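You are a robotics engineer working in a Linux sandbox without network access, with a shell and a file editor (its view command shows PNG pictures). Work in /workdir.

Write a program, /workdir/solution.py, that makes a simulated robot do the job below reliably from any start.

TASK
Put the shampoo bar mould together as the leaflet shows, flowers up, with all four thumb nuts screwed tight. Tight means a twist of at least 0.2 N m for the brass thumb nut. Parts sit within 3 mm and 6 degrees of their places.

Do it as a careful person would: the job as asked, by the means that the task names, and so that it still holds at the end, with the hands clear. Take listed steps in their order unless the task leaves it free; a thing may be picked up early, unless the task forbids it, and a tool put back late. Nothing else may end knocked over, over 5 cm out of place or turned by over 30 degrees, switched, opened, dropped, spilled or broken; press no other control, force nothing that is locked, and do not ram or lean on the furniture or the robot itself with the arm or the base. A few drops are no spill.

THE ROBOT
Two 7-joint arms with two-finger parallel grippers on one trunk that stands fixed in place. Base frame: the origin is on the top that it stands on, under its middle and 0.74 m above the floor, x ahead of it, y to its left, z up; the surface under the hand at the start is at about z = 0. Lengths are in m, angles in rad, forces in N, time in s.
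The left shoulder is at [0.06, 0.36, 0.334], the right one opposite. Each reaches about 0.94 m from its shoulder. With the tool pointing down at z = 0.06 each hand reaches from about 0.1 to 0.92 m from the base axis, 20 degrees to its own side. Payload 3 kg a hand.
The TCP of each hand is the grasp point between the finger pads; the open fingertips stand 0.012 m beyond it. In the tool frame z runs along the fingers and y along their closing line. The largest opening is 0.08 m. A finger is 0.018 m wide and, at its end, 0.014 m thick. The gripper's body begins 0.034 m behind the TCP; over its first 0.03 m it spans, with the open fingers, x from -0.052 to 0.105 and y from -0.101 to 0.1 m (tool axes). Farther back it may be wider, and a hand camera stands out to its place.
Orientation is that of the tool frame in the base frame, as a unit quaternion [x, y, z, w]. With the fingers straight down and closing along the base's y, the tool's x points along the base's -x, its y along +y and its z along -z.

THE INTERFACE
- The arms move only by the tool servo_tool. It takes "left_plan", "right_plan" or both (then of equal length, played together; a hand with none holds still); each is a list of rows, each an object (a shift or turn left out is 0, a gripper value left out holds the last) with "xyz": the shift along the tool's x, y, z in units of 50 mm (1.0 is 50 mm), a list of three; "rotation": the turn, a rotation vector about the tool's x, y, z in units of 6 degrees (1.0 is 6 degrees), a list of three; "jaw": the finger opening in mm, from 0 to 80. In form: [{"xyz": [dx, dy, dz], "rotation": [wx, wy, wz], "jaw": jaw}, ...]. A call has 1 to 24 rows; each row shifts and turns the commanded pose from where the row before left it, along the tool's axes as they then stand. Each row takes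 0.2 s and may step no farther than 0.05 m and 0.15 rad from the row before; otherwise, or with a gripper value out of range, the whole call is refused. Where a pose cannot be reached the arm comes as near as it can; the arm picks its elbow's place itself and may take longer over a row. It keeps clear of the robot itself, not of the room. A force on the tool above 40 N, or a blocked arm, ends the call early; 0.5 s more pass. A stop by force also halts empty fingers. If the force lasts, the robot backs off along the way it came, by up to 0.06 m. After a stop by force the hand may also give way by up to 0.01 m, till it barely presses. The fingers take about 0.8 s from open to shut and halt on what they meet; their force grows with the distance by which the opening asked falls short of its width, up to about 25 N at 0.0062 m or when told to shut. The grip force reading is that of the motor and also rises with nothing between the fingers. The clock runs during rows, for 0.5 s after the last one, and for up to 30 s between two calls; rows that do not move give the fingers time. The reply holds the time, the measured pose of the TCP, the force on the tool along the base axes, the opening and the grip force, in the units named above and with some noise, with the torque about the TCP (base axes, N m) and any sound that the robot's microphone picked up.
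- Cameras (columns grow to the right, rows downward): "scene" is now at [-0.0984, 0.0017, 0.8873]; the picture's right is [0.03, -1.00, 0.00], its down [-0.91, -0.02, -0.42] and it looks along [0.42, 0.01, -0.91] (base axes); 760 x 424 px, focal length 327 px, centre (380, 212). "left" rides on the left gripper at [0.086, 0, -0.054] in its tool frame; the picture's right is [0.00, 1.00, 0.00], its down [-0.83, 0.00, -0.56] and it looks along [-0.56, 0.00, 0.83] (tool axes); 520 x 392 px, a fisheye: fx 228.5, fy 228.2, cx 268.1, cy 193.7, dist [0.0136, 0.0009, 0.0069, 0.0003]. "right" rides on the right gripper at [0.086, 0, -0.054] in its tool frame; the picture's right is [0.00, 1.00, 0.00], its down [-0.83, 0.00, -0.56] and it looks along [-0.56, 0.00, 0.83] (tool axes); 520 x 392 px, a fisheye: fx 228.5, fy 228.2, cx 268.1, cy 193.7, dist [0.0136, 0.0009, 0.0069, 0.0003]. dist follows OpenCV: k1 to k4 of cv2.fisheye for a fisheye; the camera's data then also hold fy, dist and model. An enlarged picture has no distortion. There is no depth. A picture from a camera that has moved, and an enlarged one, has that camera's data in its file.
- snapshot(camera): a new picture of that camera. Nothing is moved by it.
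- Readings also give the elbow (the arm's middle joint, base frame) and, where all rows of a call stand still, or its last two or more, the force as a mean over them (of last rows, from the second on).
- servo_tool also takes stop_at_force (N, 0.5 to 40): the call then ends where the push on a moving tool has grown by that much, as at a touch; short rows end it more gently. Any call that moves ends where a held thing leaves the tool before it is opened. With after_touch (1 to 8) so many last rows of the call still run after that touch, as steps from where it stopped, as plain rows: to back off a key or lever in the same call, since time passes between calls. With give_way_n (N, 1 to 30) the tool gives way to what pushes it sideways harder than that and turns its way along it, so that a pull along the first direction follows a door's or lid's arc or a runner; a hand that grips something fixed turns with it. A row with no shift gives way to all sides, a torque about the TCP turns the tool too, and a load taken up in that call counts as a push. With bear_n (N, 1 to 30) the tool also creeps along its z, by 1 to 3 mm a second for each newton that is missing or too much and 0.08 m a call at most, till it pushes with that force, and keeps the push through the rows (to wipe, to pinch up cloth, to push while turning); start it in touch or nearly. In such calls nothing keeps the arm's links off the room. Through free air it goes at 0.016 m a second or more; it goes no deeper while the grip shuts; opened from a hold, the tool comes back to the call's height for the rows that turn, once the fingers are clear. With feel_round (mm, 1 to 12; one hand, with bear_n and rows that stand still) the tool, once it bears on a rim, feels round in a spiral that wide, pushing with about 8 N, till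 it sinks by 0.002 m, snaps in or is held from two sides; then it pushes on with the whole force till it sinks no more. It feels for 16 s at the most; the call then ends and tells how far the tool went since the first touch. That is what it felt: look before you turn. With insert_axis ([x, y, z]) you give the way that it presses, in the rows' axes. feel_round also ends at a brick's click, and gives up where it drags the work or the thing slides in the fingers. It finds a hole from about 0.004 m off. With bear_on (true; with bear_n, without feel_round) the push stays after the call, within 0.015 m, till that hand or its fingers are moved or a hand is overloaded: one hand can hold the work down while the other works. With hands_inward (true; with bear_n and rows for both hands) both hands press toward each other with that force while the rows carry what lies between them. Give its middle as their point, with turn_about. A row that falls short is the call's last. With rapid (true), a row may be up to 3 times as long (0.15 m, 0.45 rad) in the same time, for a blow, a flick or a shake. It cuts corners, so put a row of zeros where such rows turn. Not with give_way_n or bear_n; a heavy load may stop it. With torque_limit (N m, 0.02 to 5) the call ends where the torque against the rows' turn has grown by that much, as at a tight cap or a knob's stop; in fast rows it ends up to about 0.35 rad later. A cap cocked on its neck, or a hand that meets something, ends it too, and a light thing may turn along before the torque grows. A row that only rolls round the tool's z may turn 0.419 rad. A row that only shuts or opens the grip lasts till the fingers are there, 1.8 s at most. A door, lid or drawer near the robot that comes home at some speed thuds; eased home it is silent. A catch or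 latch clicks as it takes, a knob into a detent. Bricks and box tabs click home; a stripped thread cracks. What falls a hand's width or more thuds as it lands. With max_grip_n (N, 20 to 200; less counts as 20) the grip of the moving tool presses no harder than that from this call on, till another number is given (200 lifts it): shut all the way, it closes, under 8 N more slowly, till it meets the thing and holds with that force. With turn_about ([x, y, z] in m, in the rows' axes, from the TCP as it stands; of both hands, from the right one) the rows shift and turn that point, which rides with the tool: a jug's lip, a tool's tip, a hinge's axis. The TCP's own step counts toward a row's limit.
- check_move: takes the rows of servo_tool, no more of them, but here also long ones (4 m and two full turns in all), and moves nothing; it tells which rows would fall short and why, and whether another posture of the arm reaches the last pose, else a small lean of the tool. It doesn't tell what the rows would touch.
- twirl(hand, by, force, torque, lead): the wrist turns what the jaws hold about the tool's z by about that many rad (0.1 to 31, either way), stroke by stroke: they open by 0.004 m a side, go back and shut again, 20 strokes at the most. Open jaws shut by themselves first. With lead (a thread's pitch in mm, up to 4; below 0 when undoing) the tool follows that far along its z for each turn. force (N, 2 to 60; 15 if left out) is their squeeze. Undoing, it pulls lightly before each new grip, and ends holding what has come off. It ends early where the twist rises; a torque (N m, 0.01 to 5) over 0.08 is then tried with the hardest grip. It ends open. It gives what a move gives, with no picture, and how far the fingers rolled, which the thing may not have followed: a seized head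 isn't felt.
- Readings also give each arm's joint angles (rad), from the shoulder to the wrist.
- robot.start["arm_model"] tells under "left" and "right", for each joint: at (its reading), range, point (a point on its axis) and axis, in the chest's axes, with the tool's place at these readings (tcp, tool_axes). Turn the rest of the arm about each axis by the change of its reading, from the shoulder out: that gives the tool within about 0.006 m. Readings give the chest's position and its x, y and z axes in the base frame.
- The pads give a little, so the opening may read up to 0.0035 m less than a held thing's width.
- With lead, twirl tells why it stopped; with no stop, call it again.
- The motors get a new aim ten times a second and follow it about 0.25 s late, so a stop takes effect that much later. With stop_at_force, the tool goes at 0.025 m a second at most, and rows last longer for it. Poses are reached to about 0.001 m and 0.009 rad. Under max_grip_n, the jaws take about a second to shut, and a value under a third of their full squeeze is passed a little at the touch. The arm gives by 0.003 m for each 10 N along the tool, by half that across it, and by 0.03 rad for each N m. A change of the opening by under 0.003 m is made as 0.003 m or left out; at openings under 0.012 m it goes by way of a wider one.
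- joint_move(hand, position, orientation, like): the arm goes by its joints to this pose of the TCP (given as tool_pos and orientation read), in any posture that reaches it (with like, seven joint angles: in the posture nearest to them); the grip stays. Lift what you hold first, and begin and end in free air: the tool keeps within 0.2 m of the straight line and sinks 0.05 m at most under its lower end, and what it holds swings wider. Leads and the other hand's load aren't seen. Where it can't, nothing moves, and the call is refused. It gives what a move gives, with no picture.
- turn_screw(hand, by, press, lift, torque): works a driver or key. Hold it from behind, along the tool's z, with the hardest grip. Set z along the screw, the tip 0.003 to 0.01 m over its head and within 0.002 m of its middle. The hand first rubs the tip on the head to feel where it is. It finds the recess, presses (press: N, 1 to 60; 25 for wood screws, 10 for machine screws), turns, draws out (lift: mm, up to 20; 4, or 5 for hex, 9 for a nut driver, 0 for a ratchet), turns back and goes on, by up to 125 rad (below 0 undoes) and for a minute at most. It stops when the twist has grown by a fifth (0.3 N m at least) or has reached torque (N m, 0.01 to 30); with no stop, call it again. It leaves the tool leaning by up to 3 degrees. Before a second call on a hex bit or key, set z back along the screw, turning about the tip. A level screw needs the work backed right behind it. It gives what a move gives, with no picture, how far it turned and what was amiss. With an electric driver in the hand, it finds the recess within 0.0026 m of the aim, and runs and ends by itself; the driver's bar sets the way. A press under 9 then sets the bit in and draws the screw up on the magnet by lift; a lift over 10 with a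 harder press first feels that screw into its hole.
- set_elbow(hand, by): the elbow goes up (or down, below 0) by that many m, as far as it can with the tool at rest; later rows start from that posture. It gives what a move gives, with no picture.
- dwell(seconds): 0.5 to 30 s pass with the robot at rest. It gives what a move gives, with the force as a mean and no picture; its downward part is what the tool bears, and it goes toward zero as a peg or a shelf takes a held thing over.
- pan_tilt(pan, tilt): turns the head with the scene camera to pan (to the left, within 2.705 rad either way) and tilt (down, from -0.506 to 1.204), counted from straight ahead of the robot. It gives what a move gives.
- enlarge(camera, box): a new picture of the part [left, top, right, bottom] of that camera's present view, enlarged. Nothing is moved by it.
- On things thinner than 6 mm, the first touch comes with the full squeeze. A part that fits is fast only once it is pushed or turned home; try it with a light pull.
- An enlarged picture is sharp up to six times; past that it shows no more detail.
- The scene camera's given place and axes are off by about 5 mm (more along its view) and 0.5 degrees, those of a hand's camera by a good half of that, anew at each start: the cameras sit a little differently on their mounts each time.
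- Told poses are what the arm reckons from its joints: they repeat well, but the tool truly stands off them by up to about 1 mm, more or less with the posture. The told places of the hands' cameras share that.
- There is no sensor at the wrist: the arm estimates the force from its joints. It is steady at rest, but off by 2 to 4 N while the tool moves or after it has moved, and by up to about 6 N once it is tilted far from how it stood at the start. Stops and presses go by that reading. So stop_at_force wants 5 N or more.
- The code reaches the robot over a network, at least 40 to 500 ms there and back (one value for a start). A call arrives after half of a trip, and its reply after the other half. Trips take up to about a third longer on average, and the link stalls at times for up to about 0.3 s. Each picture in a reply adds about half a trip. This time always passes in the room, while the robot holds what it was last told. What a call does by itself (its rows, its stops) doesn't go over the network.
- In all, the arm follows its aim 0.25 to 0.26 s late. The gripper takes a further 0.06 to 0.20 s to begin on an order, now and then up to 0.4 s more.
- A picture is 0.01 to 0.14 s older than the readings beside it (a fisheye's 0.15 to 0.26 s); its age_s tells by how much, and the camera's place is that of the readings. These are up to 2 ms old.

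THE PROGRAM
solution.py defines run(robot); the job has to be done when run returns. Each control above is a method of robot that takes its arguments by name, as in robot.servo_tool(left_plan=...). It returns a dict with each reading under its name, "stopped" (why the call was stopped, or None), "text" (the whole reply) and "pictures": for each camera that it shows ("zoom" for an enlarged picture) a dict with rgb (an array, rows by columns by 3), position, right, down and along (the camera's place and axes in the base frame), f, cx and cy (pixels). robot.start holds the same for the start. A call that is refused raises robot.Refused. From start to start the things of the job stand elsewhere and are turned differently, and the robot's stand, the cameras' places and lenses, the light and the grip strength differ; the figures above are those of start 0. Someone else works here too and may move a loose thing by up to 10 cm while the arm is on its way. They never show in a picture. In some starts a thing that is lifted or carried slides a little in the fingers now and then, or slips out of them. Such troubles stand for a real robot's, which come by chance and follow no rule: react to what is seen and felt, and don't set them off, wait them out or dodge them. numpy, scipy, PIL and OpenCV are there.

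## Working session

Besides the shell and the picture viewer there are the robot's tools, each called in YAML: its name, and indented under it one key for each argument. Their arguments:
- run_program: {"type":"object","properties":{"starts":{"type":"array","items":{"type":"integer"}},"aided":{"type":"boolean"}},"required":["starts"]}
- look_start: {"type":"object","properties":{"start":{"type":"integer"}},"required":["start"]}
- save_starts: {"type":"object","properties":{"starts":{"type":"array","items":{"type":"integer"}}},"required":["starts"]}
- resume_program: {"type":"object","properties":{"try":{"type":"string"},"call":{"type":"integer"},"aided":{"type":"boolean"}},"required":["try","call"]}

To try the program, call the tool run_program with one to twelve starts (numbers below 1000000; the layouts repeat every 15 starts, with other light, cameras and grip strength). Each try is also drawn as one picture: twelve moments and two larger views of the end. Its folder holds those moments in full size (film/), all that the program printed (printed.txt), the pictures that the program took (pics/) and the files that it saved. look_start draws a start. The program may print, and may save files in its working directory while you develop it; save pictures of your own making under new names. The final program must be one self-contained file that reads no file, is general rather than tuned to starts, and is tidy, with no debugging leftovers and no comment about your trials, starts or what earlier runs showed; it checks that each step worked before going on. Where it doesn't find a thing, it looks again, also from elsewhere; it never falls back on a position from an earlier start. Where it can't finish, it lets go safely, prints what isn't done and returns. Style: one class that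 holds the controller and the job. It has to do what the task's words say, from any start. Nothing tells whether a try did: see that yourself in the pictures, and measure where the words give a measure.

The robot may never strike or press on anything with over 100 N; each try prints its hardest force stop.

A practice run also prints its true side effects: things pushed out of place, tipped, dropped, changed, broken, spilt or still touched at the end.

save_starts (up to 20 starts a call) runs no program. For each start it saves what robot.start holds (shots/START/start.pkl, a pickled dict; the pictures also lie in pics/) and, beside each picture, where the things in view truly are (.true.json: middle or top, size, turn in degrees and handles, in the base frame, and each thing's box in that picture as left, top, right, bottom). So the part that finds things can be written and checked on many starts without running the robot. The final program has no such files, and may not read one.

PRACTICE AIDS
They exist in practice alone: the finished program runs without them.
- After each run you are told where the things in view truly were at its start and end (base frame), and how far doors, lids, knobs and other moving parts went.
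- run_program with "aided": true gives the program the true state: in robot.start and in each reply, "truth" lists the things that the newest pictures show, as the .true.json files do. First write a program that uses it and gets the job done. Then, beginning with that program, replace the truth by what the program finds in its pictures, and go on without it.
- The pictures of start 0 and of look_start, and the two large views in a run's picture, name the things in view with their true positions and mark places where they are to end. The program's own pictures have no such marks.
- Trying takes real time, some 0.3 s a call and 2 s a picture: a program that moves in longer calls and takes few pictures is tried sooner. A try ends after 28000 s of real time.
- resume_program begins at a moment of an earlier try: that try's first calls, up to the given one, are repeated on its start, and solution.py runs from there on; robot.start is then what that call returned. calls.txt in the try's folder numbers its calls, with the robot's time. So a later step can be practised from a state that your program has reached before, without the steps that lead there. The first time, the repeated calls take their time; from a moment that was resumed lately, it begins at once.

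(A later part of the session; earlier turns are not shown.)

```bash
cd /workdir; for n in 120 122 129 126; do echo == $n; grep -v "fit#" runs/018_start$n/log.txt | grep -B4 -A4 -E "joint.*STOP|REFUSED" | cut -c1-330; done
```

```text
== 120
DONE fill flower plate fitted 2 call 69 t 116 real 193 s
TAKE short wall [367.4 372.8   8.1   0.    0.   -0.1] right grip [  0.   0.  45. 180.   0.   0.] roll 0 cost 3.3 open 26/26 drop 0.0 goal [ 223.4  123.8   22.6 -103.6    0.1   -0.1]
  70 119.2s servo l [311.9 129.9 210.5 -13.2   0.    0. ] w 52.5 F [ 0.5 -0.9  1.6] T [0.0, 0.04, 0.04]  
  71 122.8s joint l [566.4 411.4 642.4   5.7  -0.2  -0. ] w 52.5 F [ 0.5 -1.4  1.5] T [0.03, -0.02, 0.03] {'unlike': [-0.18, -0.0, 0.19, 0.0, -0.0, -0.0, 0.0]} 
  72 125.0s joint r [ 659.9 -145.5  536.9   55.1    2.4   -3.4] w 62.5 F [-3.4 -0.8  1.2] T [0.1, -0.31, 0.13] {'unlike': [-0.69, -0.7, -0.15, 0.33, -0.02, 0.37, 1.34]} STOP stopped (right hand): the force on the tool passed its limit at 57 N (the readings are from after the stop); t
      | stopped (right hand): the force on the tool passed its limit at 57 N (the readings are from after the stop); the commanded pose is now the measured one
MISHAP the arm was held up on its way [([0.368, 0.372, 0.034], 0.0, 0), ([0.368, 0.418, 0.034], 0.0, 0)]
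  73 127.4s joint r [ 566.6 -411.   642.2   -6.    -0.1   -0.1] w 62.5 F [-0.7  0.1  1. ] T [0.04, -0.03, -0.03] {'unlike': [-0.16, 0.0, 0.16, 0.0, -0.0, -0.0, 0.0]} 
SURVEY missing []
== 122
DONE fill flower plate fitted 1 call 47 t 80 real 186 s
TAKE flower plate [ 378.3 -147.4    8.6    0.     0.    -0.6] left grip [  0.   0.  17. 180.   0.   0.] roll 0 cost 11.1 open 53/57 drop 6.0 goal [310.1 109.7  27.8  90.   -0.    0.1]
  48 83.5s servo r [255.5  95.8 210.2  90.2  -0.3  -0.2] w 57.7 F [ 0.3  0.  -0.6] T [0.02, 0.09, -0.07]  
  49 87.3s joint r [ 566.8 -410.1  642.    -5.7   -0.1    0.1] w 57.7 F [0.3 1.  0.3] T [-0.09, 0.11, -0.01] {'unlike': [-0.77, -0.0, 0.78, 0.0, 0.0, -0.0, 0.0]} 
  50 89.5s joint l [620.2 244.9 543.6 -42.5   1.    2.8] w 80.0 F [-2.1  0.3  0.9] T [-0.22, -0.36, -0.14] {'unlike': [-0.2, -0.21, -0.63, -0.58, -0.01, 0.8, 1.58]} STOP stopped (left hand): the force on the tool passed its limit at 40 N (the readings are from after the stop); th
      | stopped (left hand): the force on the tool passed its limit at 40 N (the readings are from after the stop); the commanded pose is now the measured one
MISHAP the arm was held up on its way [([0.255, 0.111, 0.033], -90.0, 0), ([0.378, -0.148, 0.013], 0.0, 0)]
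  51 92.0s joint l [566.6 410.6 642.1   5.8  -0.1   0.2] w 80.0 F [-1.3 -1.1  0.5] T [0.08, -0.29, -0.05] {'unlike': [-0.26, -0.0, 0.26, 0.0, -0.0, -0.0, 0.0]} 
SURVEY missing []
== 129
== 126
  56 83.1s servo l [ 428.3 -148.6   26.     0.    -0.1   -0.1] w 47.4 F [1.4 0.9 0.4] T [0.02, -0.02, -0.04]  
  57 84.5s servo l [ 428.4 -149.    40.9    0.    -0.1   -0.1] w 47.4 F [ 0.1  1.6 -0.4] T [-0.11, 0.01, -0.17] {'stop_at_force': 15} 
  58 85.5s servo l [ 427.8 -148.6   86.     0.    -0.1   -0.1] w 47.4 F [ 0.3 -0.4 -1.7] T [0.18, -0.1, -0.23]  
  59 86.7s servo l [ 427.6 -148.7  210.     0.    -0.1   -0.1] w 47.4 F [-1.   0.3 -0.8] T [0.05, -0.02, -0.14]  
  60 90.0s joint l [387.6  -4.2 242.3 -90.3   0.1   0.4] w 0.4 F [ 0.1 -0.3 -1. ] T [0.05, 0.07, -0.14] {'unlike': [0.03, 0.48, 0.08, -0.56, -0.01, 0.07, 1.92]} STOP stopped (left hand): the held thing left the tool; the commanded pose is now the measured one
      | stopped (left hand): the held thing left the tool; the commanded pose is now the measured one
MISHAP the arm was held up on its way [([0.284, 0.098, 0.033], 166.0, 0), ([0.428, -0.148, 0.013], 0.0, 0)]
  61 91.0s servo l [387.3  -4.9 241.9 -90.3   0.    0.3] w 6.0 F [-0.4  0.7 -1.5] T [0.01, 0.13, -0.18]  
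  62 93.7s joint l [566.5 411.8 642.4   5.8   0.   -0.2] w 6.0 F [-0.4  0.7  0.5] T [0.01, -0.03, -0.01] {'unlike': [-0.66, 0.0, 0.66, -0.0, 0.0, 0.0, 0.0]} 
```

```bash
cd /workdir && grep -v "fit#" runs/018_start120/log.txt | cut -c1-200 | head -90
```

```text
  2 4.2s joint l [566.5 411.5 642.4   5.7  -0.2   0.2] w 80.0 F [ 1.5 -1.9  1.6] T [0.11, 0.03, 0.07] {'unlike': [-0.9, -0.0, 0.9, 0.0, -0.0, -0.0, -0.0]} 
  3 7.3s joint r [ 566.6 -410.3  642.2   -5.5    0.     0.2] w 80.0 F [-2.  -0.8 -1.1] T [0.09, -0.3, 0.07] {'unlike': [-0.2, 0.0, 0.2, 0.0, 0.0, 0.0, -0.0]} 
  9 14.8s joint l [ 302.5  103.7  210.1 -176.4    0.3    0.2] w 80.0 F [ 0.5 -0.9  3. ] T [0.07, -0.01, -0.07]  
  11 18.4s joint l [303.  104.  209.8 -86.5  -0.2   0.1] w 80.0 F [ 0.6 -1.3  2.5] T [0.06, -0.04, 0.08]  
  13 21.9s joint l [302.8 103.9 210.    3.6  -0.1  -0. ] w 80.0 F [ 0.2 -1.2  1.3] T [0.03, -0.12, 0.01]  
MOUNT left [ 1.1  0.4 -5.6 -0.1 -0.1 -0.1] [306.4 104.1   8.2 -13.6   0.    0. ]
  15 26.2s joint l [566.  410.9 642.1   5.5  -0.1  -0.2] w 80.0 F [ 0.7 -1.4  0.4] T [0.04, 0.04, -0.02] {'unlike': [-0.19, -0.0, 0.19, 0.0, 0.0, -0.0, -0.0]} 
  16 30.2s joint r [ 306.2  104.1  209.9 -167.9    0.2    0.3] w 80.0 F [-1.4 -1.3 -0.4] T [0.11, -0.17, 0.1]  
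  18 33.8s joint r [306.6 104.  209.5 101.9   0.1   0.3] w 80.0 F [ 0.7 -0.3  0.9] T [0.05, 0.11, 0.09]  
  20 37.4s joint r [306.7 104.1 209.9  12.   -0.1   0.1] w 80.0 F [-1.7 -2.7 -0.2] T [0.41, -0.15, 0.01]  
MOUNT right [ 1.1 -1.7  1.2 -0.1 -0.1 -0.1] [306.8 104.4   8.2 -13.4   0.    0. ]
  22 41.5s joint r [ 567.8 -409.5  641.3   -5.6   -0.    -0.1] w 80.0 F [ 0.5 -1.8 -0.7] T [0.1, -0.02, -0.02] {'unlike': [-0.54, 0.0, 0.54, -0.0, 0.0, 0.0, -0.0]} 
SURVEY missing []
      flower plate [428.  -70.1   8.2   0.1  -0.2   0.1] truth-est [ 0.   0.1 -0. ] yaw -0.1 tilt 0
      flower plate [ 428.  -148.3    8.2    0.1   -0.2    0. ] truth-est [-0.   0.3 -0. ] yaw -0.1 tilt 0
      short wall [367.4 372.8   8.1   0.    0.   -0.1] truth-est [ 0.6 -0.9  0.4] yaw -0.0 tilt 0
      short wall [367.5 419.    8.1   0.   -0.1   0.1] truth-est [ 0.5 -1.   0.4] yaw -0.0 tilt 0
      long wall [367.5 327.    8.2   0.   -0.    0.1] truth-est [ 0.5 -1.  -0.3] yaw -0.0 tilt 0
      long wall [367.8 281.    8.2  -0.   -0.1   0.2] truth-est [ 0.3 -0.9 -0.3] yaw 0.0 tilt 0
      thumb nut [269.1 -45.3   8.2  -0.   -0.    0. ] truth-est [-0.1  0.3 -0.2] yaw -5.0 tilt 0
      thumb nut [ 121.2 -136.5    0.    -0.    -0.    -0. ] truth-est [-0.2  0.5 -0. ] yaw 20.0 tilt 0
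      thumb nut [ 124.4 -241.7    0.    -0.    -0.    -0. ] truth-est [ 0.6  0.7 -0. ] yaw 83.0 tilt 0
      thumb nut [ 240.7 -321.     0.     0.    -0.    -0. ] truth-est [ 0.3  1.  -0. ] yaw -72.0 tilt 0
      clamp bar [ 307.7 -150.3    8.1   90.1   -0.    -0.2] truth-est [ 0.3  0.3 -0.1] yaw -0.1 tilt 0
      clamp bar [457.4 499.2   8.2 162.1   0.1  -0.1] truth-est [ 0.6 -1.2 -0.2] yaw -0.1 tilt 0
      long divider [493.2 110.5   8.2  90.1  -0.   -0.4] truth-est [-0.1 -0.5 -0.1] yaw -0.1 tilt 0
      short divider [ 428.  -205.4    8.2    0.1    0.    -0.3] truth-est [0.  0.3 0.3] yaw -0.1 tilt 0
      short divider [ 428.  -252.4    8.1    0.1    0.1   -0.2] truth-est [-0.1  0.4  0.4] yaw -0.1 tilt 0
DONE set_up  fitted 0 call 27 t 42 real 193 s
TAKE flower plate [428.  -70.1   8.2   0.1  -0.2   0.1] right grip [ 0.  0. 17.  0.  0.  0.] roll 0 cost 3.6 open 62/62 drop 0.0 goal [300.6  78.1  27.6 166.6  -0.   -0. ]
  28 52.6s joint r [428.4 -70.  209.7  -0.1  -0.1   0. ] w 80.0 F [0.1 0.  2.2] T [0.04, 0.0, -0.01]  
  29 54.4s servo r [427.9 -70.   85.4   0.   -0.1   0. ] w 70.0 F [-1.7 -1.7  0.9] T [0.08, -0.36, 0.06]  
  31 56.6s servo r [428.2 -69.8  50.4   0.   -0.1   0. ] w 62.0 F [-1.4 -1.2  2.2] T [0.12, -0.28, 0.11]  
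  33 59.1s servo r [428.1 -69.9  25.4  -0.1  -0.1   0. ] w 62.0 F [-0.8 -2.6  1.2] T [0.23, -0.12, 0.09] {'stop_at_force': 8} 
  34 61.0s servo r [427.9 -70.   25.5   0.   -0.1   0. ] w 47.5 F [-0.8 -2.5  1.1] T [0.25, -0.16, 0.08]  
  35 62.6s servo r [427.8 -70.2  40.6  -0.1  -0.1   0. ] w 47.5 F [-0.9 -1.7 -0.7] T [0.07, 0.01, 0.0] {'stop_at_force': 15} 
  36 63.8s servo r [427.4 -70.2  85.3   0.   -0.1   0. ] w 47.5 F [-2.1 -1.1 -1.7] T [-0.04, -0.24, 0.0]  
  37 65.2s servo r [427.7 -70.1 210.5  -0.1  -0.1   0. ] w 47.5 F [-0.7 -0.6 -2.9] T [0.14, -0.08, 0.0]  
  38 69.6s joint r [301.1  78.  210.4 166.2   0.2   0.1] w 47.5 F [ 0.8 -1.6 -0.1] T [0.14, -0.11, 0.05] {'unlike': [-0.23, 0.0, 0.23, -0.0, -0.02, 0.0, 0.02]} 
  40 72.0s servo r [299.8  77.8  61.3 166.8  -0.2   0. ] w 47.5 F [-0.4 -2.2  0. ] T [0.3, -0.17, 0.07]  
  42 73.5s servo r [299.9  78.   58.9 166.8  -0.2   0. ] w 47.5 F [ 0.3 -1.5 -0.2] T [0.17, -0.05, -0.01]  
  43 75.3s servo r [300.7  78.   45.4 166.7  -0.2   0.1] w 47.5 F [-0.3  0.6  2. ] T [0.0, -0.02, 0.0] {'stop_at_force': 9} STOP stopped in row 3 (right hand): the force on the tool changed by as much
  45 77.0s servo r [300.6  77.9  45.3 166.7  -0.2   0.1] w 62.5 F [-0.4  0.6  1.5] T [-0.04, -0.07, 0.02]  
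  46 78.6s servo r [300.1  78.  105.  166.7  -0.2   0.1] w 62.5 F [-2.2 -0.2  0.9] T [-0.01, -0.23, 0.0]  
    proud 1.7
DONE fill flower plate fitted 1 call 47 t 79 real 192 s
TAKE flower plate [ 427.5 -148.1    8.2   -0.1   -0.1   -0.2] left grip [  0.   0.  17. 180.   0.   0.] roll 0 cost 11.9 open 53/62 drop 6.0 goal [313.3 131.3  27.4 166.6  -0.1   0.1]
  48 83.0s servo r [300.1  77.6 209.8 166.7  -0.2   0.1] w 62.5 F [-2.2 -1.1 -1.1] T [-0.08, -0.22, 0.0]  
  49 86.5s joint r [ 566.7 -411.7  642.2   -5.7   -0.2    0. ] w 62.5 F [-0.7 -1.1 -0.4] T [0.08, -0.03, -0.02] {'unlike': [-0.75, -0.0, 0.74, 0.0, 0.0, -0.0, -0.0]} 
  50 90.5s joint l [ 427.1 -147.5  210.   179.9    0.     0.3] w 80.0 F [ 1.9 -0.3  3.1] T [0.09, 0.22, 0.0]  
  51 92.2s servo l [ 427.3 -147.2   84.8  180.     0.     0.3] w 61.1 F [2.4 0.2 2.5] T [-0.2, 0.35, 0.06]  
  53 94.4s servo l [ 428.2 -146.9   50.2  179.9    0.     0.3] w 53.0 F [ 0.7 -0.6  1.3] T [-0.12, 0.13, 0.07]  
  55 96.9s servo l [ 428.6 -147.6   25.3  179.9    0.     0.3] w 53.0 F [ 1. -1.  2.] T [-0.01, 0.19, 0.08] {'stop_at_force': 8} 
  56 98.6s servo l [ 428.7 -147.3   25.2  179.9    0.     0.3] w 47.5 F [ 1.1 -1.1  2.1] T [-0.01, 0.19, 0.09]  
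  57 100.2s servo l [ 428.9 -147.2   40.5  179.9    0.1    0.3] w 47.5 F [ 0.6 -0.1 -0.2] T [-0.16, 0.05, -0.08] {'stop_at_force': 15} 
  58 101.4s servo l [ 428.7 -146.8   85.3  180.     0.     0.2] w 47.5 F [ 1.5 -0.4  1.2] T [0.02, 0.13, 0.04]  
  59 102.8s servo l [ 428.6 -147.1  210.5  180.     0.     0.2] w 47.5 F [ 1.4 -1.4 -1.1] T [0.13, 0.25, -0.08]  
  60 107.4s joint l [312.8 131.4 210.1 -13.7   0.    0. ] w 47.5 F [ 1.4 -0.8  1.4] T [-0.07, 0.17, -0.01]  
  62 109.9s servo l [311.7 131.   61.5 -13.2   0.    0. ] w 47.5 F [ 1.2 -0.7  1. ] T [0.04, 0.11, 0.12]  
  64 111.4s servo l [311.9 130.3  58.8 -13.2   0.    0. ] w 47.5 F [ 1.1 -0.9  2.5] T [0.06, 0.16, 0.11]  
  65 112.6s servo l [312.1 130.6  51.  -13.2   0.    0. ] w 47.5 F [ 1.5 -0.9  1.7] T [0.01, 0.12, 0.12] {'stop_at_force': 9} 
  67 114.8s servo l [312.1 130.6  50.6 -13.2   0.    0. ] w 52.5 F [1.5 0.1 2.3] T [-0.08, 0.1, 0.12]  
  68 116.4s servo l [311.5 130.7 110.8 -13.2   0.    0. ] w 52.5 F [ 1.2 -2.4  0. ] T [0.17, 0.05, -0.07]  
    proud 1.6
DONE fill flower plate fitted 2 call 69 t 116 real 193 s
TAKE short wall [367.4 372.8   8.1   0.    0.   -0.1] right grip [  0.   0.  45. 180.   0.   0.] roll 0 cost 3.3 open 26/26 drop 0.0 goal [ 223.4  123.8   22.6 -103.6    0.1   -0.1]
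  70 119.2s servo l [311.9 129.9 210.5 -13.2   0.    0. ] w 52.5 F [ 0.5 -0.9  1.6] T [0.0, 0.04, 0.04]  
  71 122.8s joint l [566.4 411.4 642.4   5.7  -0.2  -0. ] w 52.5 F [ 0.5 -1.4  1.5] T [0.03, -0.02, 0.03] {'unlike': [-0.18, -0.0, 0.19, 0.0, -0.0, -0.0, 0.0]} 
  72 125.0s joint r [ 659.9 -145.5  536.9   55.1    2.4   -3.4] w 62.5 F [-3.4 -0.8  1.2] T [0.1, -0.31, 0.13] {'unlike': [-0.69, -0.7, -0.15, 0.33, -0.02, 0.37, 1.34]} STOP stopped (right hand): the 
      | stopped (right hand): the force on the tool passed its limit at 57 N (the readings are from after the stop); the commanded pose is now the measured one
MISHAP the arm was held up on its way [([0.368, 0.372, 0.034], 0.0, 0), ([0.368, 0.418, 0.034], 0.0, 0)]
  73 127.4s joint r [ 566.6 -411.   642.2   -6.    -0.1   -0.1] w 62.5 F [-0.7  0.1  1. ] T [0.04, -0.03, -0.03] {'unlike': [-0.16, 0.0, 0.16, 0.0, -0.0, -0.0, 0.0]} 
SURVEY missing []
      short wall [367.4 372.9   8.1   0.   -0.   -0.1] truth-est [ 0.6 -0.9  0.4] yaw -0.0 tilt 0
      short wall [367.4 419.    8.1   0.1   0.    0.1] truth-est [ 0.6 -1.   0.4] yaw -0.1 tilt 0
      long wall [367.5 327.    8.1   0.   -0.    0.1] truth-est [ 0.5 -1.  -0.3] yaw -0.0 tilt 0
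      long wall [367.8 281.1   8.2  -0.   -0.1   0.3] truth-est [ 0.3 -0.9 -0.3] yaw 0.0 tilt 0
      thumb nut [ 121.1 -136.5    0.    -0.    -0.    -0. ] truth-est [-0.1  0.5 -0. ] yaw 20.0 tilt 0
      thumb nut [269.1 -45.3   8.2  -0.   -0.   -0. ] truth-est [-0.1  0.3 -0.2] yaw -5.0 tilt 0
      thumb nut [ 124.3 -241.8    0.    -0.    -0.    -0. ] truth-est [ 0.7  0.8 -0. ] yaw 83.0 tilt 0
      thumb nut [ 240.7 -321.     0.    -0.    -0.    -0. ] truth-est [ 0.3  1.  -0. ] yaw -72.0 tilt 0
      clamp bar [ 307.7 -150.3    8.1   90.1   -0.    -0.1] truth-est [ 0.3  0.3 -0.1] yaw -0.1 tilt 0
      clamp bar [457.4 499.3   8.2 162.2   0.1  -0.2] truth-est [ 0.6 -1.3 -0.2] yaw -0.2 tilt 0
      long divider [493.2 110.5   8.2  90.1  -0.   -0.4] truth-est [-0.1 -0.5 -0.1] yaw -0.1 tilt 0
      short divider [ 427.8 -205.3    8.2    0.     0.1   -0.3] truth-est [0.1 0.2 0.3] yaw -0.0 tilt 0
      short divider [ 428.  -252.4    8.2    0.1    0.1   -0.2] truth-est [-0.   0.3  0.3] yaw -0.1 tilt 0
TAKE short wall [367.4 372.9   8.1   0.   -0.   -0.1] right grip [ 0.  0. 45.  0.  0.  0.] roll 0 cost 1.8 open 26/26 drop 0.0 goal [224.1 124.2  22.7  76.7   0.   -0. ]
  79 136.7s joint r [366.9 373.5 210.2   0.   -0.1  -0.1] w 62.5 F [-0.2 -1.7  1. ] T [0.08, -0.04, -0.04]  
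DONE fill short wall fitted 2 call 79 t 137 real 82 s
```

View /workdir/runs/018_start120/film.png

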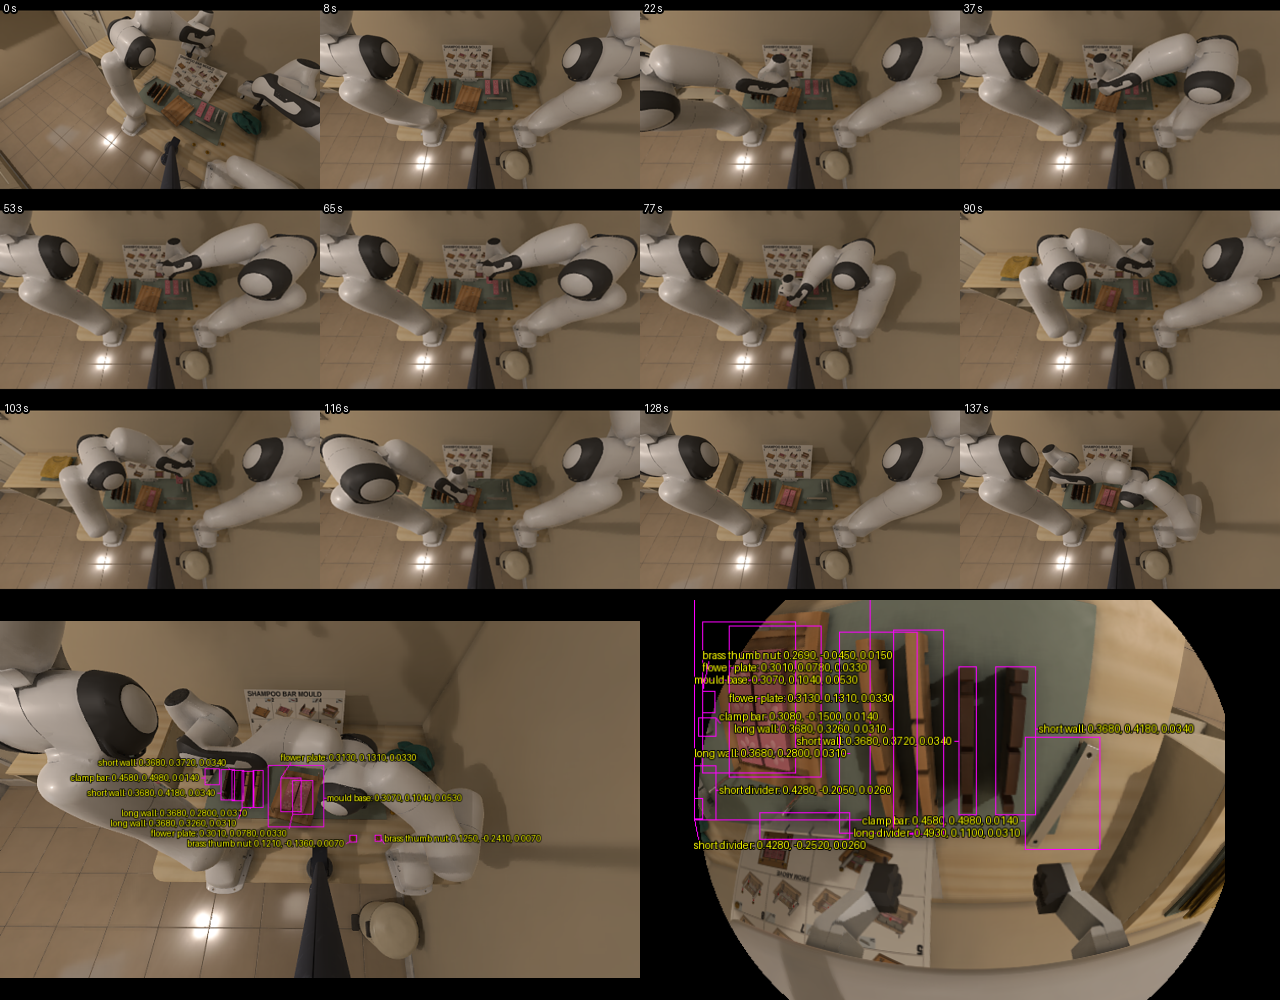

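```bash
cd /workdir && grep -v "fit#" runs/018_start129/log.txt | cut -c1-260 | grep -v "truth-est" | head -70; ls runs/018_start120/film; cat runs/018_start129/printed.txt
```

```text
  2 4.1s joint l [566.2 411.8 642.8   5.5  -0.1   0.2] w 80.0 F [ 2.5 -1.3  1.2] T [0.19, 0.29, 0.06] {'unlike': [-0.94, 0.0, 0.94, -0.0, -0.0, 0.0, -0.0]} 
  3 7.3s joint r [ 566.7 -410.3  642.3   -5.7   -0.1    0.2] w 80.0 F [ 2.  -0.7  0.8] T [0.09, 0.42, -0.11] {'unlike': [-0.13, -0.0, 0.13, 0.0, 0.0, -0.0, 0.0]} 
  9 15.8s joint l [ 316.8  109.6  209.7 -174.4    0.    -0.2] w 80.0 F [ 1.9 -0.8  1.5] T [0.05, 0.21, 0.03]  
  11 19.7s joint l [316.9 109.5 210.  -84.2  -0.1   0.1] w 80.0 F [1.6 0.6 2.2] T [-0.14, 0.21, 0.03]  
  13 23.6s joint l [317.  109.6 210.2   6.   -0.1  -0.1] w 80.0 F [ 1.4 -2.3  1.2] T [0.23, 0.19, 0.08]  
MOUNT left [ 2.3 -0.2 -0.  -0.1 -0.1 -0.1] [316.6 116.1   8.2   0.4  -0.    0.1]
  15 28.1s joint l [566.8 411.5 642.6   5.5   0.    0. ] w 80.0 F [0.4 0.6 0.6] T [-0.12, 0.08, 0.25] {'unlike': [-0.26, 0.0, 0.26, -0.01, 0.0, 0.0, -0.01]} 
  16 32.3s joint r [ 316.8  116.   210.2 -168.4    0.3    0. ] w 80.0 F [0.3 0.4 0.3] T [0.04, 0.19, 0.04]  
  18 36.2s joint r [316.5 115.9 209.8 101.6  -0.1   0.1] w 80.0 F [-0.8 -0.3  1.2] T [-0.03, 0.0, 0.02]  
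  20 40.0s joint r [316.6 115.8 209.3  11.7  -0.    0.1] w 80.0 F [-1.2  0.1 -0.2] T [-0.07, 0.05, -0.05]  
MOUNT right [-1.  -1.5  7.1 -0.  -0.1  0. ] [315.6 115.1   8.2   0.6   0.   -0. ]
  22 43.5s joint r [ 566.1 -411.7  642.9   -5.7   -0.2   -0.1] w 80.0 F [-0.1  0.5  1.7] T [-0.03, 0.17, -0.02] {'unlike': [-0.26, -0.0, 0.26, 0.0, -0.0, -0.0, 0.0]} 
SURVEY missing []
DONE set_up  fitted 0 call 27 t 44 real 201 s
TAKE flower plate [427.7 -70.4   8.3  -0.1  -0.5  -0. ] right grip [  0.   0.  17. 180.   0.   0.] roll 0 cost 4.1 open 62/62 drop 0.0 goal [ 315.9   88.1   27.8 -179.4   -0.     0. ]
  28 57.0s joint r [426.9 -70.6 209.7 179.9   0.6  -0. ] w 80.0 F [ 0.7 -0.3  1.5] T [0.07, 0.3, 0.04]  
  29 58.9s servo r [427.  -70.7  84.9 179.9   0.5  -0. ] w 70.0 F [-1.  -0.6  2.8] T [0.05, 0.08, 0.14]  
  31 61.4s servo r [427.8 -69.2  50.2 179.9   0.    0. ] w 62.0 F [ 0.6 -1.1  2.1] T [0.09, 0.19, 0.14]  
  33 64.2s servo r [427.9 -69.2  25.2 179.9   0.    0. ] w 62.0 F [-0.5  1.6  2.7] T [-0.14, 0.02, 0.1] {'stop_at_force': 8} 
  34 66.2s servo r [427.8 -69.1  25.4 179.9   0.    0. ] w 47.2 F [0.4 0.1 2.7] T [-0.03, 0.21, 0.08]  
  35 68.0s servo r [428.2 -69.6  40.7 179.8   0.    0. ] w 47.2 F [-0.2  0.4  0.4] T [-0.07, 0.07, -0.07] {'stop_at_force': 15} 
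  36 69.4s servo r [428.1 -69.   85.5 179.9   0.    0. ] w 47.2 F [-1.8 -0.6  0.3] T [0.13, -0.07, 0.0]  
  37 70.9s servo r [427.7 -69.5 209.7 179.9   0.    0. ] w 47.2 F [-0.9  0.5 -1. ] T [-0.03, 0.04, -0.09]  
  38 76.8s joint r [315.7  87.4 209.6   0.9  -0.1  -0.1] w 47.2 F [0.7 0.5 1.3] T [-0.19, 0.11, 0.02]  
  40 79.5s servo r [316.   86.9  60.4   0.9  -0.1  -0.1] w 47.2 F [-1.2  2.   0.9] T [-0.16, 0.11, -0.01]  
  42 81.2s servo r [316.1  88.4  58.    0.9  -0.1  -0.1] w 47.2 F [0.2 0.6 0.8] T [-0.12, 0.16, 0.05]  
  43 83.2s servo r [316.5  88.4  45.1   0.5   0.   -0.1] w 47.2 F [ 0.5 -0.6  1.5] T [-0.14, 0.08, 0.22] {'stop_at_force': 9} STOP stopped in row 4 (right hand): the force on the tool changed by as much as was asked; the commanded pose now l
  45 85.3s servo r [316.5  88.4  45.    0.5   0.   -0.1] w 62.2 F [ 1.  -0.4  1.2] T [-0.12, 0.14, 0.17]  
  46 87.0s servo r [316.4  88.3 105.4   0.5  -0.1  -0.1] w 62.2 F [-1.   0.4  1.1] T [-0.13, -0.08, 0.0]  
    proud 1.2
DONE fill flower plate fitted 1 call 47 t 87 real 208 s
TAKE flower plate [ 427.8 -147.2    8.4   -0.3    0.2   -0.4] left grip [  0.   0.  17. 180.   0.   0.] roll 0 cost 11.4 open 53/53 drop 6.0 goal [ 315.4  141.6   27.9 -179.4   -0.1   -0.1]
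  48 91.6s servo r [316.3  88.  210.2   0.5  -0.1  -0.1] w 62.2 F [-1.4  0.7  1.4] T [-0.04, -0.01, -0.03]  
  49 95.2s joint r [ 566.9 -410.2  642.2   -5.6   -0.    -0.1] w 62.2 F [0.2 0.4 0.5] T [-0.12, 0.11, 0.09] {'unlike': [-0.54, 0.0, 0.54, -0.0, 0.0, 0.0, -0.0]} 
  50 99.3s joint l [ 427.  -146.7  209.7  179.8    0.     0.3] w 80.0 F [2.6 0.4 0.6] T [-0.07, 0.34, 0.12]  
  51 101.2s servo l [ 427.6 -146.7   85.3  179.9    0.     0.3] w 61.0 F [1.1 1.4 1.7] T [-0.09, 0.23, -0.03]  
  53 103.8s servo l [ 429.  -147.6   50.9  179.4    0.3    0.2] w 53.0 F [ 0.6 -0.4  1.2] T [-0.07, 0.09, 0.05]  
  55 106.4s servo l [ 429.  -147.9   25.6  179.4    0.3    0.2] w 53.0 F [2.6 0.4 1. ] T [-0.16, 0.19, -0.04] {'stop_at_force': 8} 
  56 108.2s servo l [ 428.9 -147.8   25.6  179.4   -0.2    0.2] w 47.4 F [0.9 0.8 1.2] T [-0.21, 0.01, -0.02]  
  57 110.0s servo l [ 428.7 -148.1   40.7  179.4   -0.2    0.2] w 47.4 F [2.2 1.6 0.5] T [-0.28, 0.21, 0.09] {'stop_at_force': 15} 
  58 111.3s servo l [ 428.7 -148.    85.5  179.4   -0.2    0.1] w 47.4 F [-0.3 -0.6  0.7] T [0.16, 0.0, 0.02]  
  59 112.8s servo l [ 428.9 -147.9  211.   179.4   -0.1    0.1] w 47.4 F [ 1.3 -1.3  1.4] T [0.23, 0.2, 0.04]  
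  60 117.9s joint l [315.8 141.7 210.    0.6  -0.1  -0.1] w 47.4 F [2.  0.7 2.7] T [-0.17, 0.17, 0.08]  
  62 120.6s servo l [316.5 142.8  61.6   0.3  -0.3  -0. ] w 47.4 F [1.7 0.8 2.7] T [-0.15, 0.32, 0.11]  
  64 122.4s servo l [316.4 142.2  58.8   0.3  -0.2   0.1] w 47.4 F [1.8 0.3 3.7] T [-0.1, 0.36, 0.12]  
  65 124.0s servo l [316.2 142.   50.5   0.3  -0.2  -0. ] w 47.4 F [ 1.8 -0.2  3.6] T [-0.14, 0.3, 0.06] {'stop_at_force': 9} STOP stopped in row 2 (left hand): the force on the tool passed its limit at 40 N (the readings are from after the 
  67 126.1s servo l [316.3 142.   50.5   0.3  -0.2  -0. ] w 53.4 F [ 2.4 -0.5  3.8] T [-0.03, 0.37, 0.04]  
  68 127.8s servo l [316.1 142.3 110.7   0.3  -0.3  -0. ] w 53.4 F [2.5 0.2 1.1] T [-0.1, 0.25, 0.01]  
    proud 2.3
  70 130.2s servo l [316.1 142.4 110.5   0.3  -0.2  -0. ] w 0.0 F [2.5 0.3 1. ] T [-0.12, 0.25, 0.02]  
  71 134.0s servo l [316.4 141.8  50.2   0.3  -0.1  -0. ] w 0.0 F [0.8 0.5 1.6] T [-0.11, 0.26, 0.12] {'stop_at_force': 10} STOP stopped in row 14 (left hand): the force on the tool passed its limit at 40 N (the readings are from after the
  72 135.7s servo l [316.4 142.2 111.1   0.3  -0.3  -0. ] w 52.8 F [ 2.3 -0.8  0.1] T [0.09, 0.16, -0.06]  
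DONE fill flower plate fitted 1 call 72 t 136 real 240 s
00_0s.png
01_8s.png
02_22s.png
03_37s.png
04_53s.png
05_65s.png
06_77s.png
07_90s.png
08_103s.png
09_116s.png
10_128s.png
11_137s.png
QUIT time cap
fitted 1 calls 72 views 26 time 135.7
```

```bash
cd /workdir && grep -v "fit#" runs/018_start126/log.txt | grep -v truth-est | cut -c1-200 | sed -n 8,75p; grep -A16 SURVEY runs/018_start126/log.txt | grep -E "plate|bar"
```

```text
  16 25.8s joint r [ 290.   123.2  209.4 -165.4    0.1    0. ] w 80.0 F [ 1.3 -0.2  0.9] T [0.11, 0.3, 0.13] {'unlike': [-0.1, 0.0, 0.1, 0.0, -0.02, -0.0, 0.02]} 
  18 28.8s joint r [290.5 123.1 209.5 104.5   0.2   0. ] w 80.0 F [-0.1  1.2  0. ] T [-0.05, 0.07, -0.09]  
  20 31.9s joint r [290.5 122.9 210.2  14.5  -0.1  -0.2] w 80.0 F [0.2 2.6 0.7] T [-0.5, 0.06, -0.04]  
MOUNT right [ 3.2 -1.9  6.2  0.   0.1 -0.1] [289.6 123.7   8.2 -13.5  -0.   -0. ]
  22 35.5s joint r [ 566.6 -409.4  643.    -5.5   -0.    -0.2] w 80.0 F [0.3 0.2 1.5] T [-0.06, -0.02, -0.1] {'unlike': [-0.49, 0.0, 0.49, -0.0, -0.0, 0.0, -0.0]} 
SURVEY missing []
DONE set_up  fitted 0 call 27 t 36 real 179 s
TAKE flower plate [427.6 -71.4   8.2  -0.   -0.1   0. ] right grip [ 0.  0. 17.  0.  0.  0.] roll 0 cost 2.7 open 62/62 drop 0.0 goal [283.3  97.4  27.7 166.5  -0.    0. ]
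  28 45.3s joint r [427.3 -71.5 209.7  -0.2  -0.2   0.2] w 80.0 F [ 0.   0.2 -0.2] T [0.08, 0.0, -0.11]  
  29 46.9s servo r [427.2 -71.3  85.6  -0.2  -0.2   0.2] w 70.0 F [ 1.5  0.5 -0.8] T [-0.15, -0.04, -0.16]  
  31 48.6s servo r [426.9 -70.3  50.8  -0.2  -0.2   0.2] w 62.0 F [-0.5 -0.5  0.5] T [-0.01, -0.12, 0.04]  
  33 50.4s servo r [426.7 -70.6  25.5  -0.2  -0.2   0.2] w 62.0 F [ 0.3  0.  -0.5] T [-0.08, -0.1, 0.11] {'stop_at_force': 8} 
  34 52.1s servo r [426.7 -70.7  25.7  -0.2  -0.2   0.2] w 47.4 F [ 0.3  0.  -0.5] T [-0.08, -0.11, 0.09]  
  35 53.5s servo r [426.9 -70.8  41.2  -0.2  -0.2   0.2] w 47.4 F [ 0.4  0.1 -1.3] T [-0.02, -0.18, -0.11] {'stop_at_force': 15} 
  36 54.5s servo r [426.1 -71.1  85.5  -0.2  -0.2   0.2] w 47.4 F [1.3 1.2 0. ] T [-0.19, 0.1, -0.1]  
  37 55.7s servo r [426.4 -70.4 209.7  -0.2  -0.   -0.1] w 47.4 F [ 2.1  0.8 -0.8] T [-0.12, 0.2, -0.12]  
  38 59.8s joint r [283.3  97.2 209.9 166.1   0.1   0.1] w 47.4 F [ 0.7 -0.2  0.8] T [0.09, -0.08, -0.04]  
  40 61.7s servo r [284.   97.6  61.5 166.1  -0.1   0.2] w 47.4 F [-0.2 -0.7  0.6] T [0.04, -0.08, 0.09]  
  42 62.8s servo r [284.1  97.8  58.9 166.1  -0.1   0.2] w 47.4 F [-0.2  0.   0.2] T [0.02, -0.14, 0.05]  
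  43 64.2s servo r [284.5  97.5  45.4 166.2  -0.1   0.2] w 47.4 F [-0.3 -0.2  4. ] T [-0.44, -0.17, 0.08] {'stop_at_force': 9} 
  45 66.0s servo r [284.4  97.3  45.3 166.1  -0.2   0.3] w 62.4 F [-0.2  1.5 -0.9] T [-0.31, -0.12, 0.13]  
  46 67.4s servo r [284.5  97.1 104.5 166.1  -0.2   0.3] w 62.4 F [-0.5  0.5 -0.6] T [-0.03, -0.07, -0.29]  
    proud 1.7
DONE fill flower plate fitted 1 call 47 t 67 real 181 s
TAKE flower plate [ 426.9 -148.5    8.3   -0.2   -0.1   -0.4] left grip [ 0.  0. 17.  0.  0.  0.] roll 0 cost 11.5 open 53/62 drop 6.0 goal [296.5 150.5  27.6 166.5  -0.2   0.1]
  48 71.1s servo r [283.9  96.8 210.2 166.1  -0.2   0.3] w 62.4 F [-0.1 -0.6  0.1] T [-0.06, -0.02, -0.15]  
  49 74.3s joint r [ 566.8 -410.8  642.7   -5.8    0.     0. ] w 62.4 F [ 1.  -0.9  2. ] T [0.17, 0.1, -0.1] {'unlike': [-0.5, 0.0, 0.49, -0.01, 0.0, 0.0, 0.0]} 
  50 76.5s joint l [ 426.3 -147.8  210.     0.    -0.3   -0.2] w 80.0 F [-1.9 -0.4  0.6] T [0.21, -0.23, 0.02]  
  51 78.1s servo l [ 426.9 -148.    85.2    0.    -0.3   -0.2] w 61.0 F [-0.6  0.9  0.6] T [-0.07, -0.12, -0.02]  
  53 79.8s servo l [ 428.1 -148.6   50.4   -0.     0.5   -0.1] w 53.0 F [-1.5  0.7  1.6] T [0.08, -0.2, -0.08]  
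  55 81.6s servo l [ 428.3 -148.6   25.8    0.    -0.1   -0.1] w 53.0 F [1.3 0.8 0.5] T [0.05, 0.05, -0.06] {'stop_at_force': 8} 
  56 83.1s servo l [ 428.3 -148.6   26.     0.    -0.1   -0.1] w 47.4 F [1.4 0.9 0.4] T [0.02, -0.02, -0.04]  
  57 84.5s servo l [ 428.4 -149.    40.9    0.    -0.1   -0.1] w 47.4 F [ 0.1  1.6 -0.4] T [-0.11, 0.01, -0.17] {'stop_at_force': 15} 
  58 85.5s servo l [ 427.8 -148.6   86.     0.    -0.1   -0.1] w 47.4 F [ 0.3 -0.4 -1.7] T [0.18, -0.1, -0.23]  
  59 86.7s servo l [ 427.6 -148.7  210.     0.    -0.1   -0.1] w 47.4 F [-1.   0.3 -0.8] T [0.05, -0.02, -0.14]  
  60 90.0s joint l [387.6  -4.2 242.3 -90.3   0.1   0.4] w 0.4 F [ 0.1 -0.3 -1. ] T [0.05, 0.07, -0.14] {'unlike': [0.03, 0.48, 0.08, -0.56, -0.01, 0.07, 1.92]} STOP stopped (left hand): the held thin
      | stopped (left hand): the held thing left the tool; the commanded pose is now the measured one
MISHAP the arm was held up on its way [([0.284, 0.098, 0.033], 166.0, 0), ([0.428, -0.148, 0.013], 0.0, 0)]
  61 91.0s servo l [387.3  -4.9 241.9 -90.3   0.    0.3] w 6.0 F [-0.4  0.7 -1.5] T [0.01, 0.13, -0.18]  
  62 93.7s joint l [566.5 411.8 642.4   5.8   0.   -0.2] w 6.0 F [-0.4  0.7  0.5] T [0.01, -0.03, -0.01] {'unlike': [-0.66, 0.0, 0.66, -0.0, 0.0, 0.0, 0.0]} 
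SURVEY missing []
TAKE flower plate [464.8  -6.9   8.4  94.    0.2  -0.3] right grip [ 0.   0.  19.5  0.   0.   0. ] roll 0 cost 12.4 open 62/62 drop 3.5 goal [296.  150.1  27.7 -13.6   0.   -0.1]
  68 101.4s joint r [464.6  -7.1 209.6  94.    0.3  -0.5] w 62.4 F [-0.5  0.1 -0.1] T [0.01, -0.13, -0.08]  
  69 103.0s servo r [463.8  -6.5  88.1  94.    0.4  -0.4] w 70.4 F [0.4 1.  1. ] T [-0.13, -0.06, -0.01]  
  71 104.6s servo r [465.1  -6.5  52.9  94.   -0.1   0.1] w 62.4 F [1.  0.4 0.4] T [-0.09, 0.18, 0.11]  
  73 106.7s servo r [465.3  -6.3  28.5  94.   -0.2  -0. ] w 62.4 F [-1.4  0.9  0. ] T [-0.12, -0.16, -0.05] {'stop_at_force': 8} 
  74 108.2s servo r [465.3  -6.3  28.5  94.   -0.2   0.1] w 47.4 F [-1.2  1.3  0.1] T [-0.05, -0.17, -0.06]  
  75 109.6s servo r [464.9  -6.2  43.1  94.   -0.1   0.1] w 47.4 F [ 0.1  0.2 -0.6] T [-0.22, -0.06, -0.35] {'stop_at_force': 15} 
  76 110.6s servo r [464.8  -6.6  88.3  94.   -0.1   0.1] w 47.4 F [ 0.4  0.  -0.8] T [-0.04, -0.05, -0.12]  
  77 111.9s servo r [465.4  -6.9 210.4  93.9  -0.1   0.1] w 47.4 F [ 0.8  0.6 -1.2] T [-0.15, 0.16, 0.11]  
  78 115.8s joint r [296.3 149.9 209.8 -13.4   0.1  -0.2] w 47.4 F [-1.   0.  -0.3] T [0.06, -0.28, -0.07]  
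  80 117.7s servo r [296.2 149.3  64.3 -13.9  -0.4  -0.2] w 47.4 F [0.3 0.1 0.1] T [0.0, -0.08, 0.06]  
  82 118.8s servo r [296.2 149.4  61.8 -13.9  -0.2   0.3] w 47.4 F [0.6 1.3 0.2] T [-0.17, 0.02, 0.07]  
  83 120.0s servo r [296.  149.3  50.5 -13.9  -0.2   0.1] w 47.4 F [1.5 0.8 0.9] T [-0.1, 0.13, 0.08] {'stop_at_force': 9} 
  85 121.3s servo r [296.1 149.3  50.5 -13.9  -0.2   0.3] w 53.4 F [1.4 0.8 1.4] T [-0.11, 0.12, 0.07]  
  86 122.7s servo r [296.  149.6 110.7 -13.9  -0.1   0.2] w 53.4 F [-1.1  0.9  0.6] T [-0.06, -0.09, -0.29]  
    proud 1.1
DONE fill flower plate fitted 2 call 87 t 123 real 297 s
TAKE short wall [367.8 371.9   8.1  -0.2   0.1  -0.1] right grip [ 0.  0. 45.  0.  0.  0.] roll 0 cost 1.8 open 26/26 drop 0.0 goal [206.3 142.9  23.3  76.5  -0.2   0. ]
  88 125.4s servo r [296.1 149.4 211.  -13.9  -0.2   0.3] w 53.4 F [-0.5  0.7 -0.9] T [-0.11, -0.11, -0.42]  
  89 128.5s joint r [367.9 372.2 210.4  -0.1  -0.1  -0.2] w 53.4 F [0.8 0.1 1.1] T [-0.14, -0.05, 0.14]  
  90 129.9s servo r [367.7 371.8 113.1  -0.1  -0.1  -0.2] w 34.4 F [-0.9 -0.7  0. ] T [0.12, 0.03, -0.13]  
  92 131.7s servo r [366.8 370.9  77.6  -0.1  -0.1  -0.2] w 26.4 F [-1.7  0.7  2.8] T [-0.25, -0.14, 0.09]  
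  94 133.5s servo r [366.8 370.7  53.4  -0.1  -0.1  -0.2] w 26.4 F [-0.2  1.1  0.4] T [-0.11, -0.02, -0.02] {'stop_at_force': 8} 
  95 134.5s servo r [366.8 370.7  53.5  -0.1  -0.1  -0.2] w 11.8 F [-0.3  1.   0.9] T [-0.08, -0.05, -0.02]  
  96 135.9s servo r [367.1 371.3  67.8  -0.1  -0.1  -0.2] w 11.8 F [ 0.   0.5 -0.8] T [-0.15, 0.12, -0.15] {'stop_at_force': 15} 
DONE fill short wall fitted 2 call 96 t 136 real 68 s
      flower plate [427.6 -71.4   8.2  -0.   -0.1   0. ] truth-est [ 0.5  1.4 -0. ] yaw 0.0 tilt 0
      flower plate [ 427.3 -149.7    8.2   -0.    -0.2   -0.1] truth-est [ 0.7  1.7 -0. ] yaw 0.0 tilt 0
      clamp bar [ 307.1 -151.5    8.1   90.     0.1   -0.2] truth-est [ 0.9  1.5 -0.1] yaw 0.0 tilt 0
      clamp bar [435.7 518.2   4.2   0.4   0.5 -25.3] truth-est [-0.7  0.2  0.4] yaw -0.4 tilt 26
      flower plate [464.8  -6.9   8.4  94.    0.2  -0.3] truth-est [ 0.3  0.9 -0.2] yaw -0.0 tilt 0
      clamp bar [ 307.1 -151.4    8.1   90.     0.1   -0.2] truth-est [ 0.9  1.4 -0.1] yaw 0.0 tilt 0
      clamp bar [435.7 518.2   4.2   0.4   0.4 -25.3] truth-est [-0.7  0.2  0.4] yaw -0.4 tilt 26
TAKE flower plate [464.8  -6.9   8.4  94.    0.2  -0.3] right grip [ 0.   0.  19.5  0.   0.   0. ] roll 0 cost 12.4 open 62/62 drop 3.5 goal [296.  150.1  27.7 -13.6   0.   -0.1]
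```

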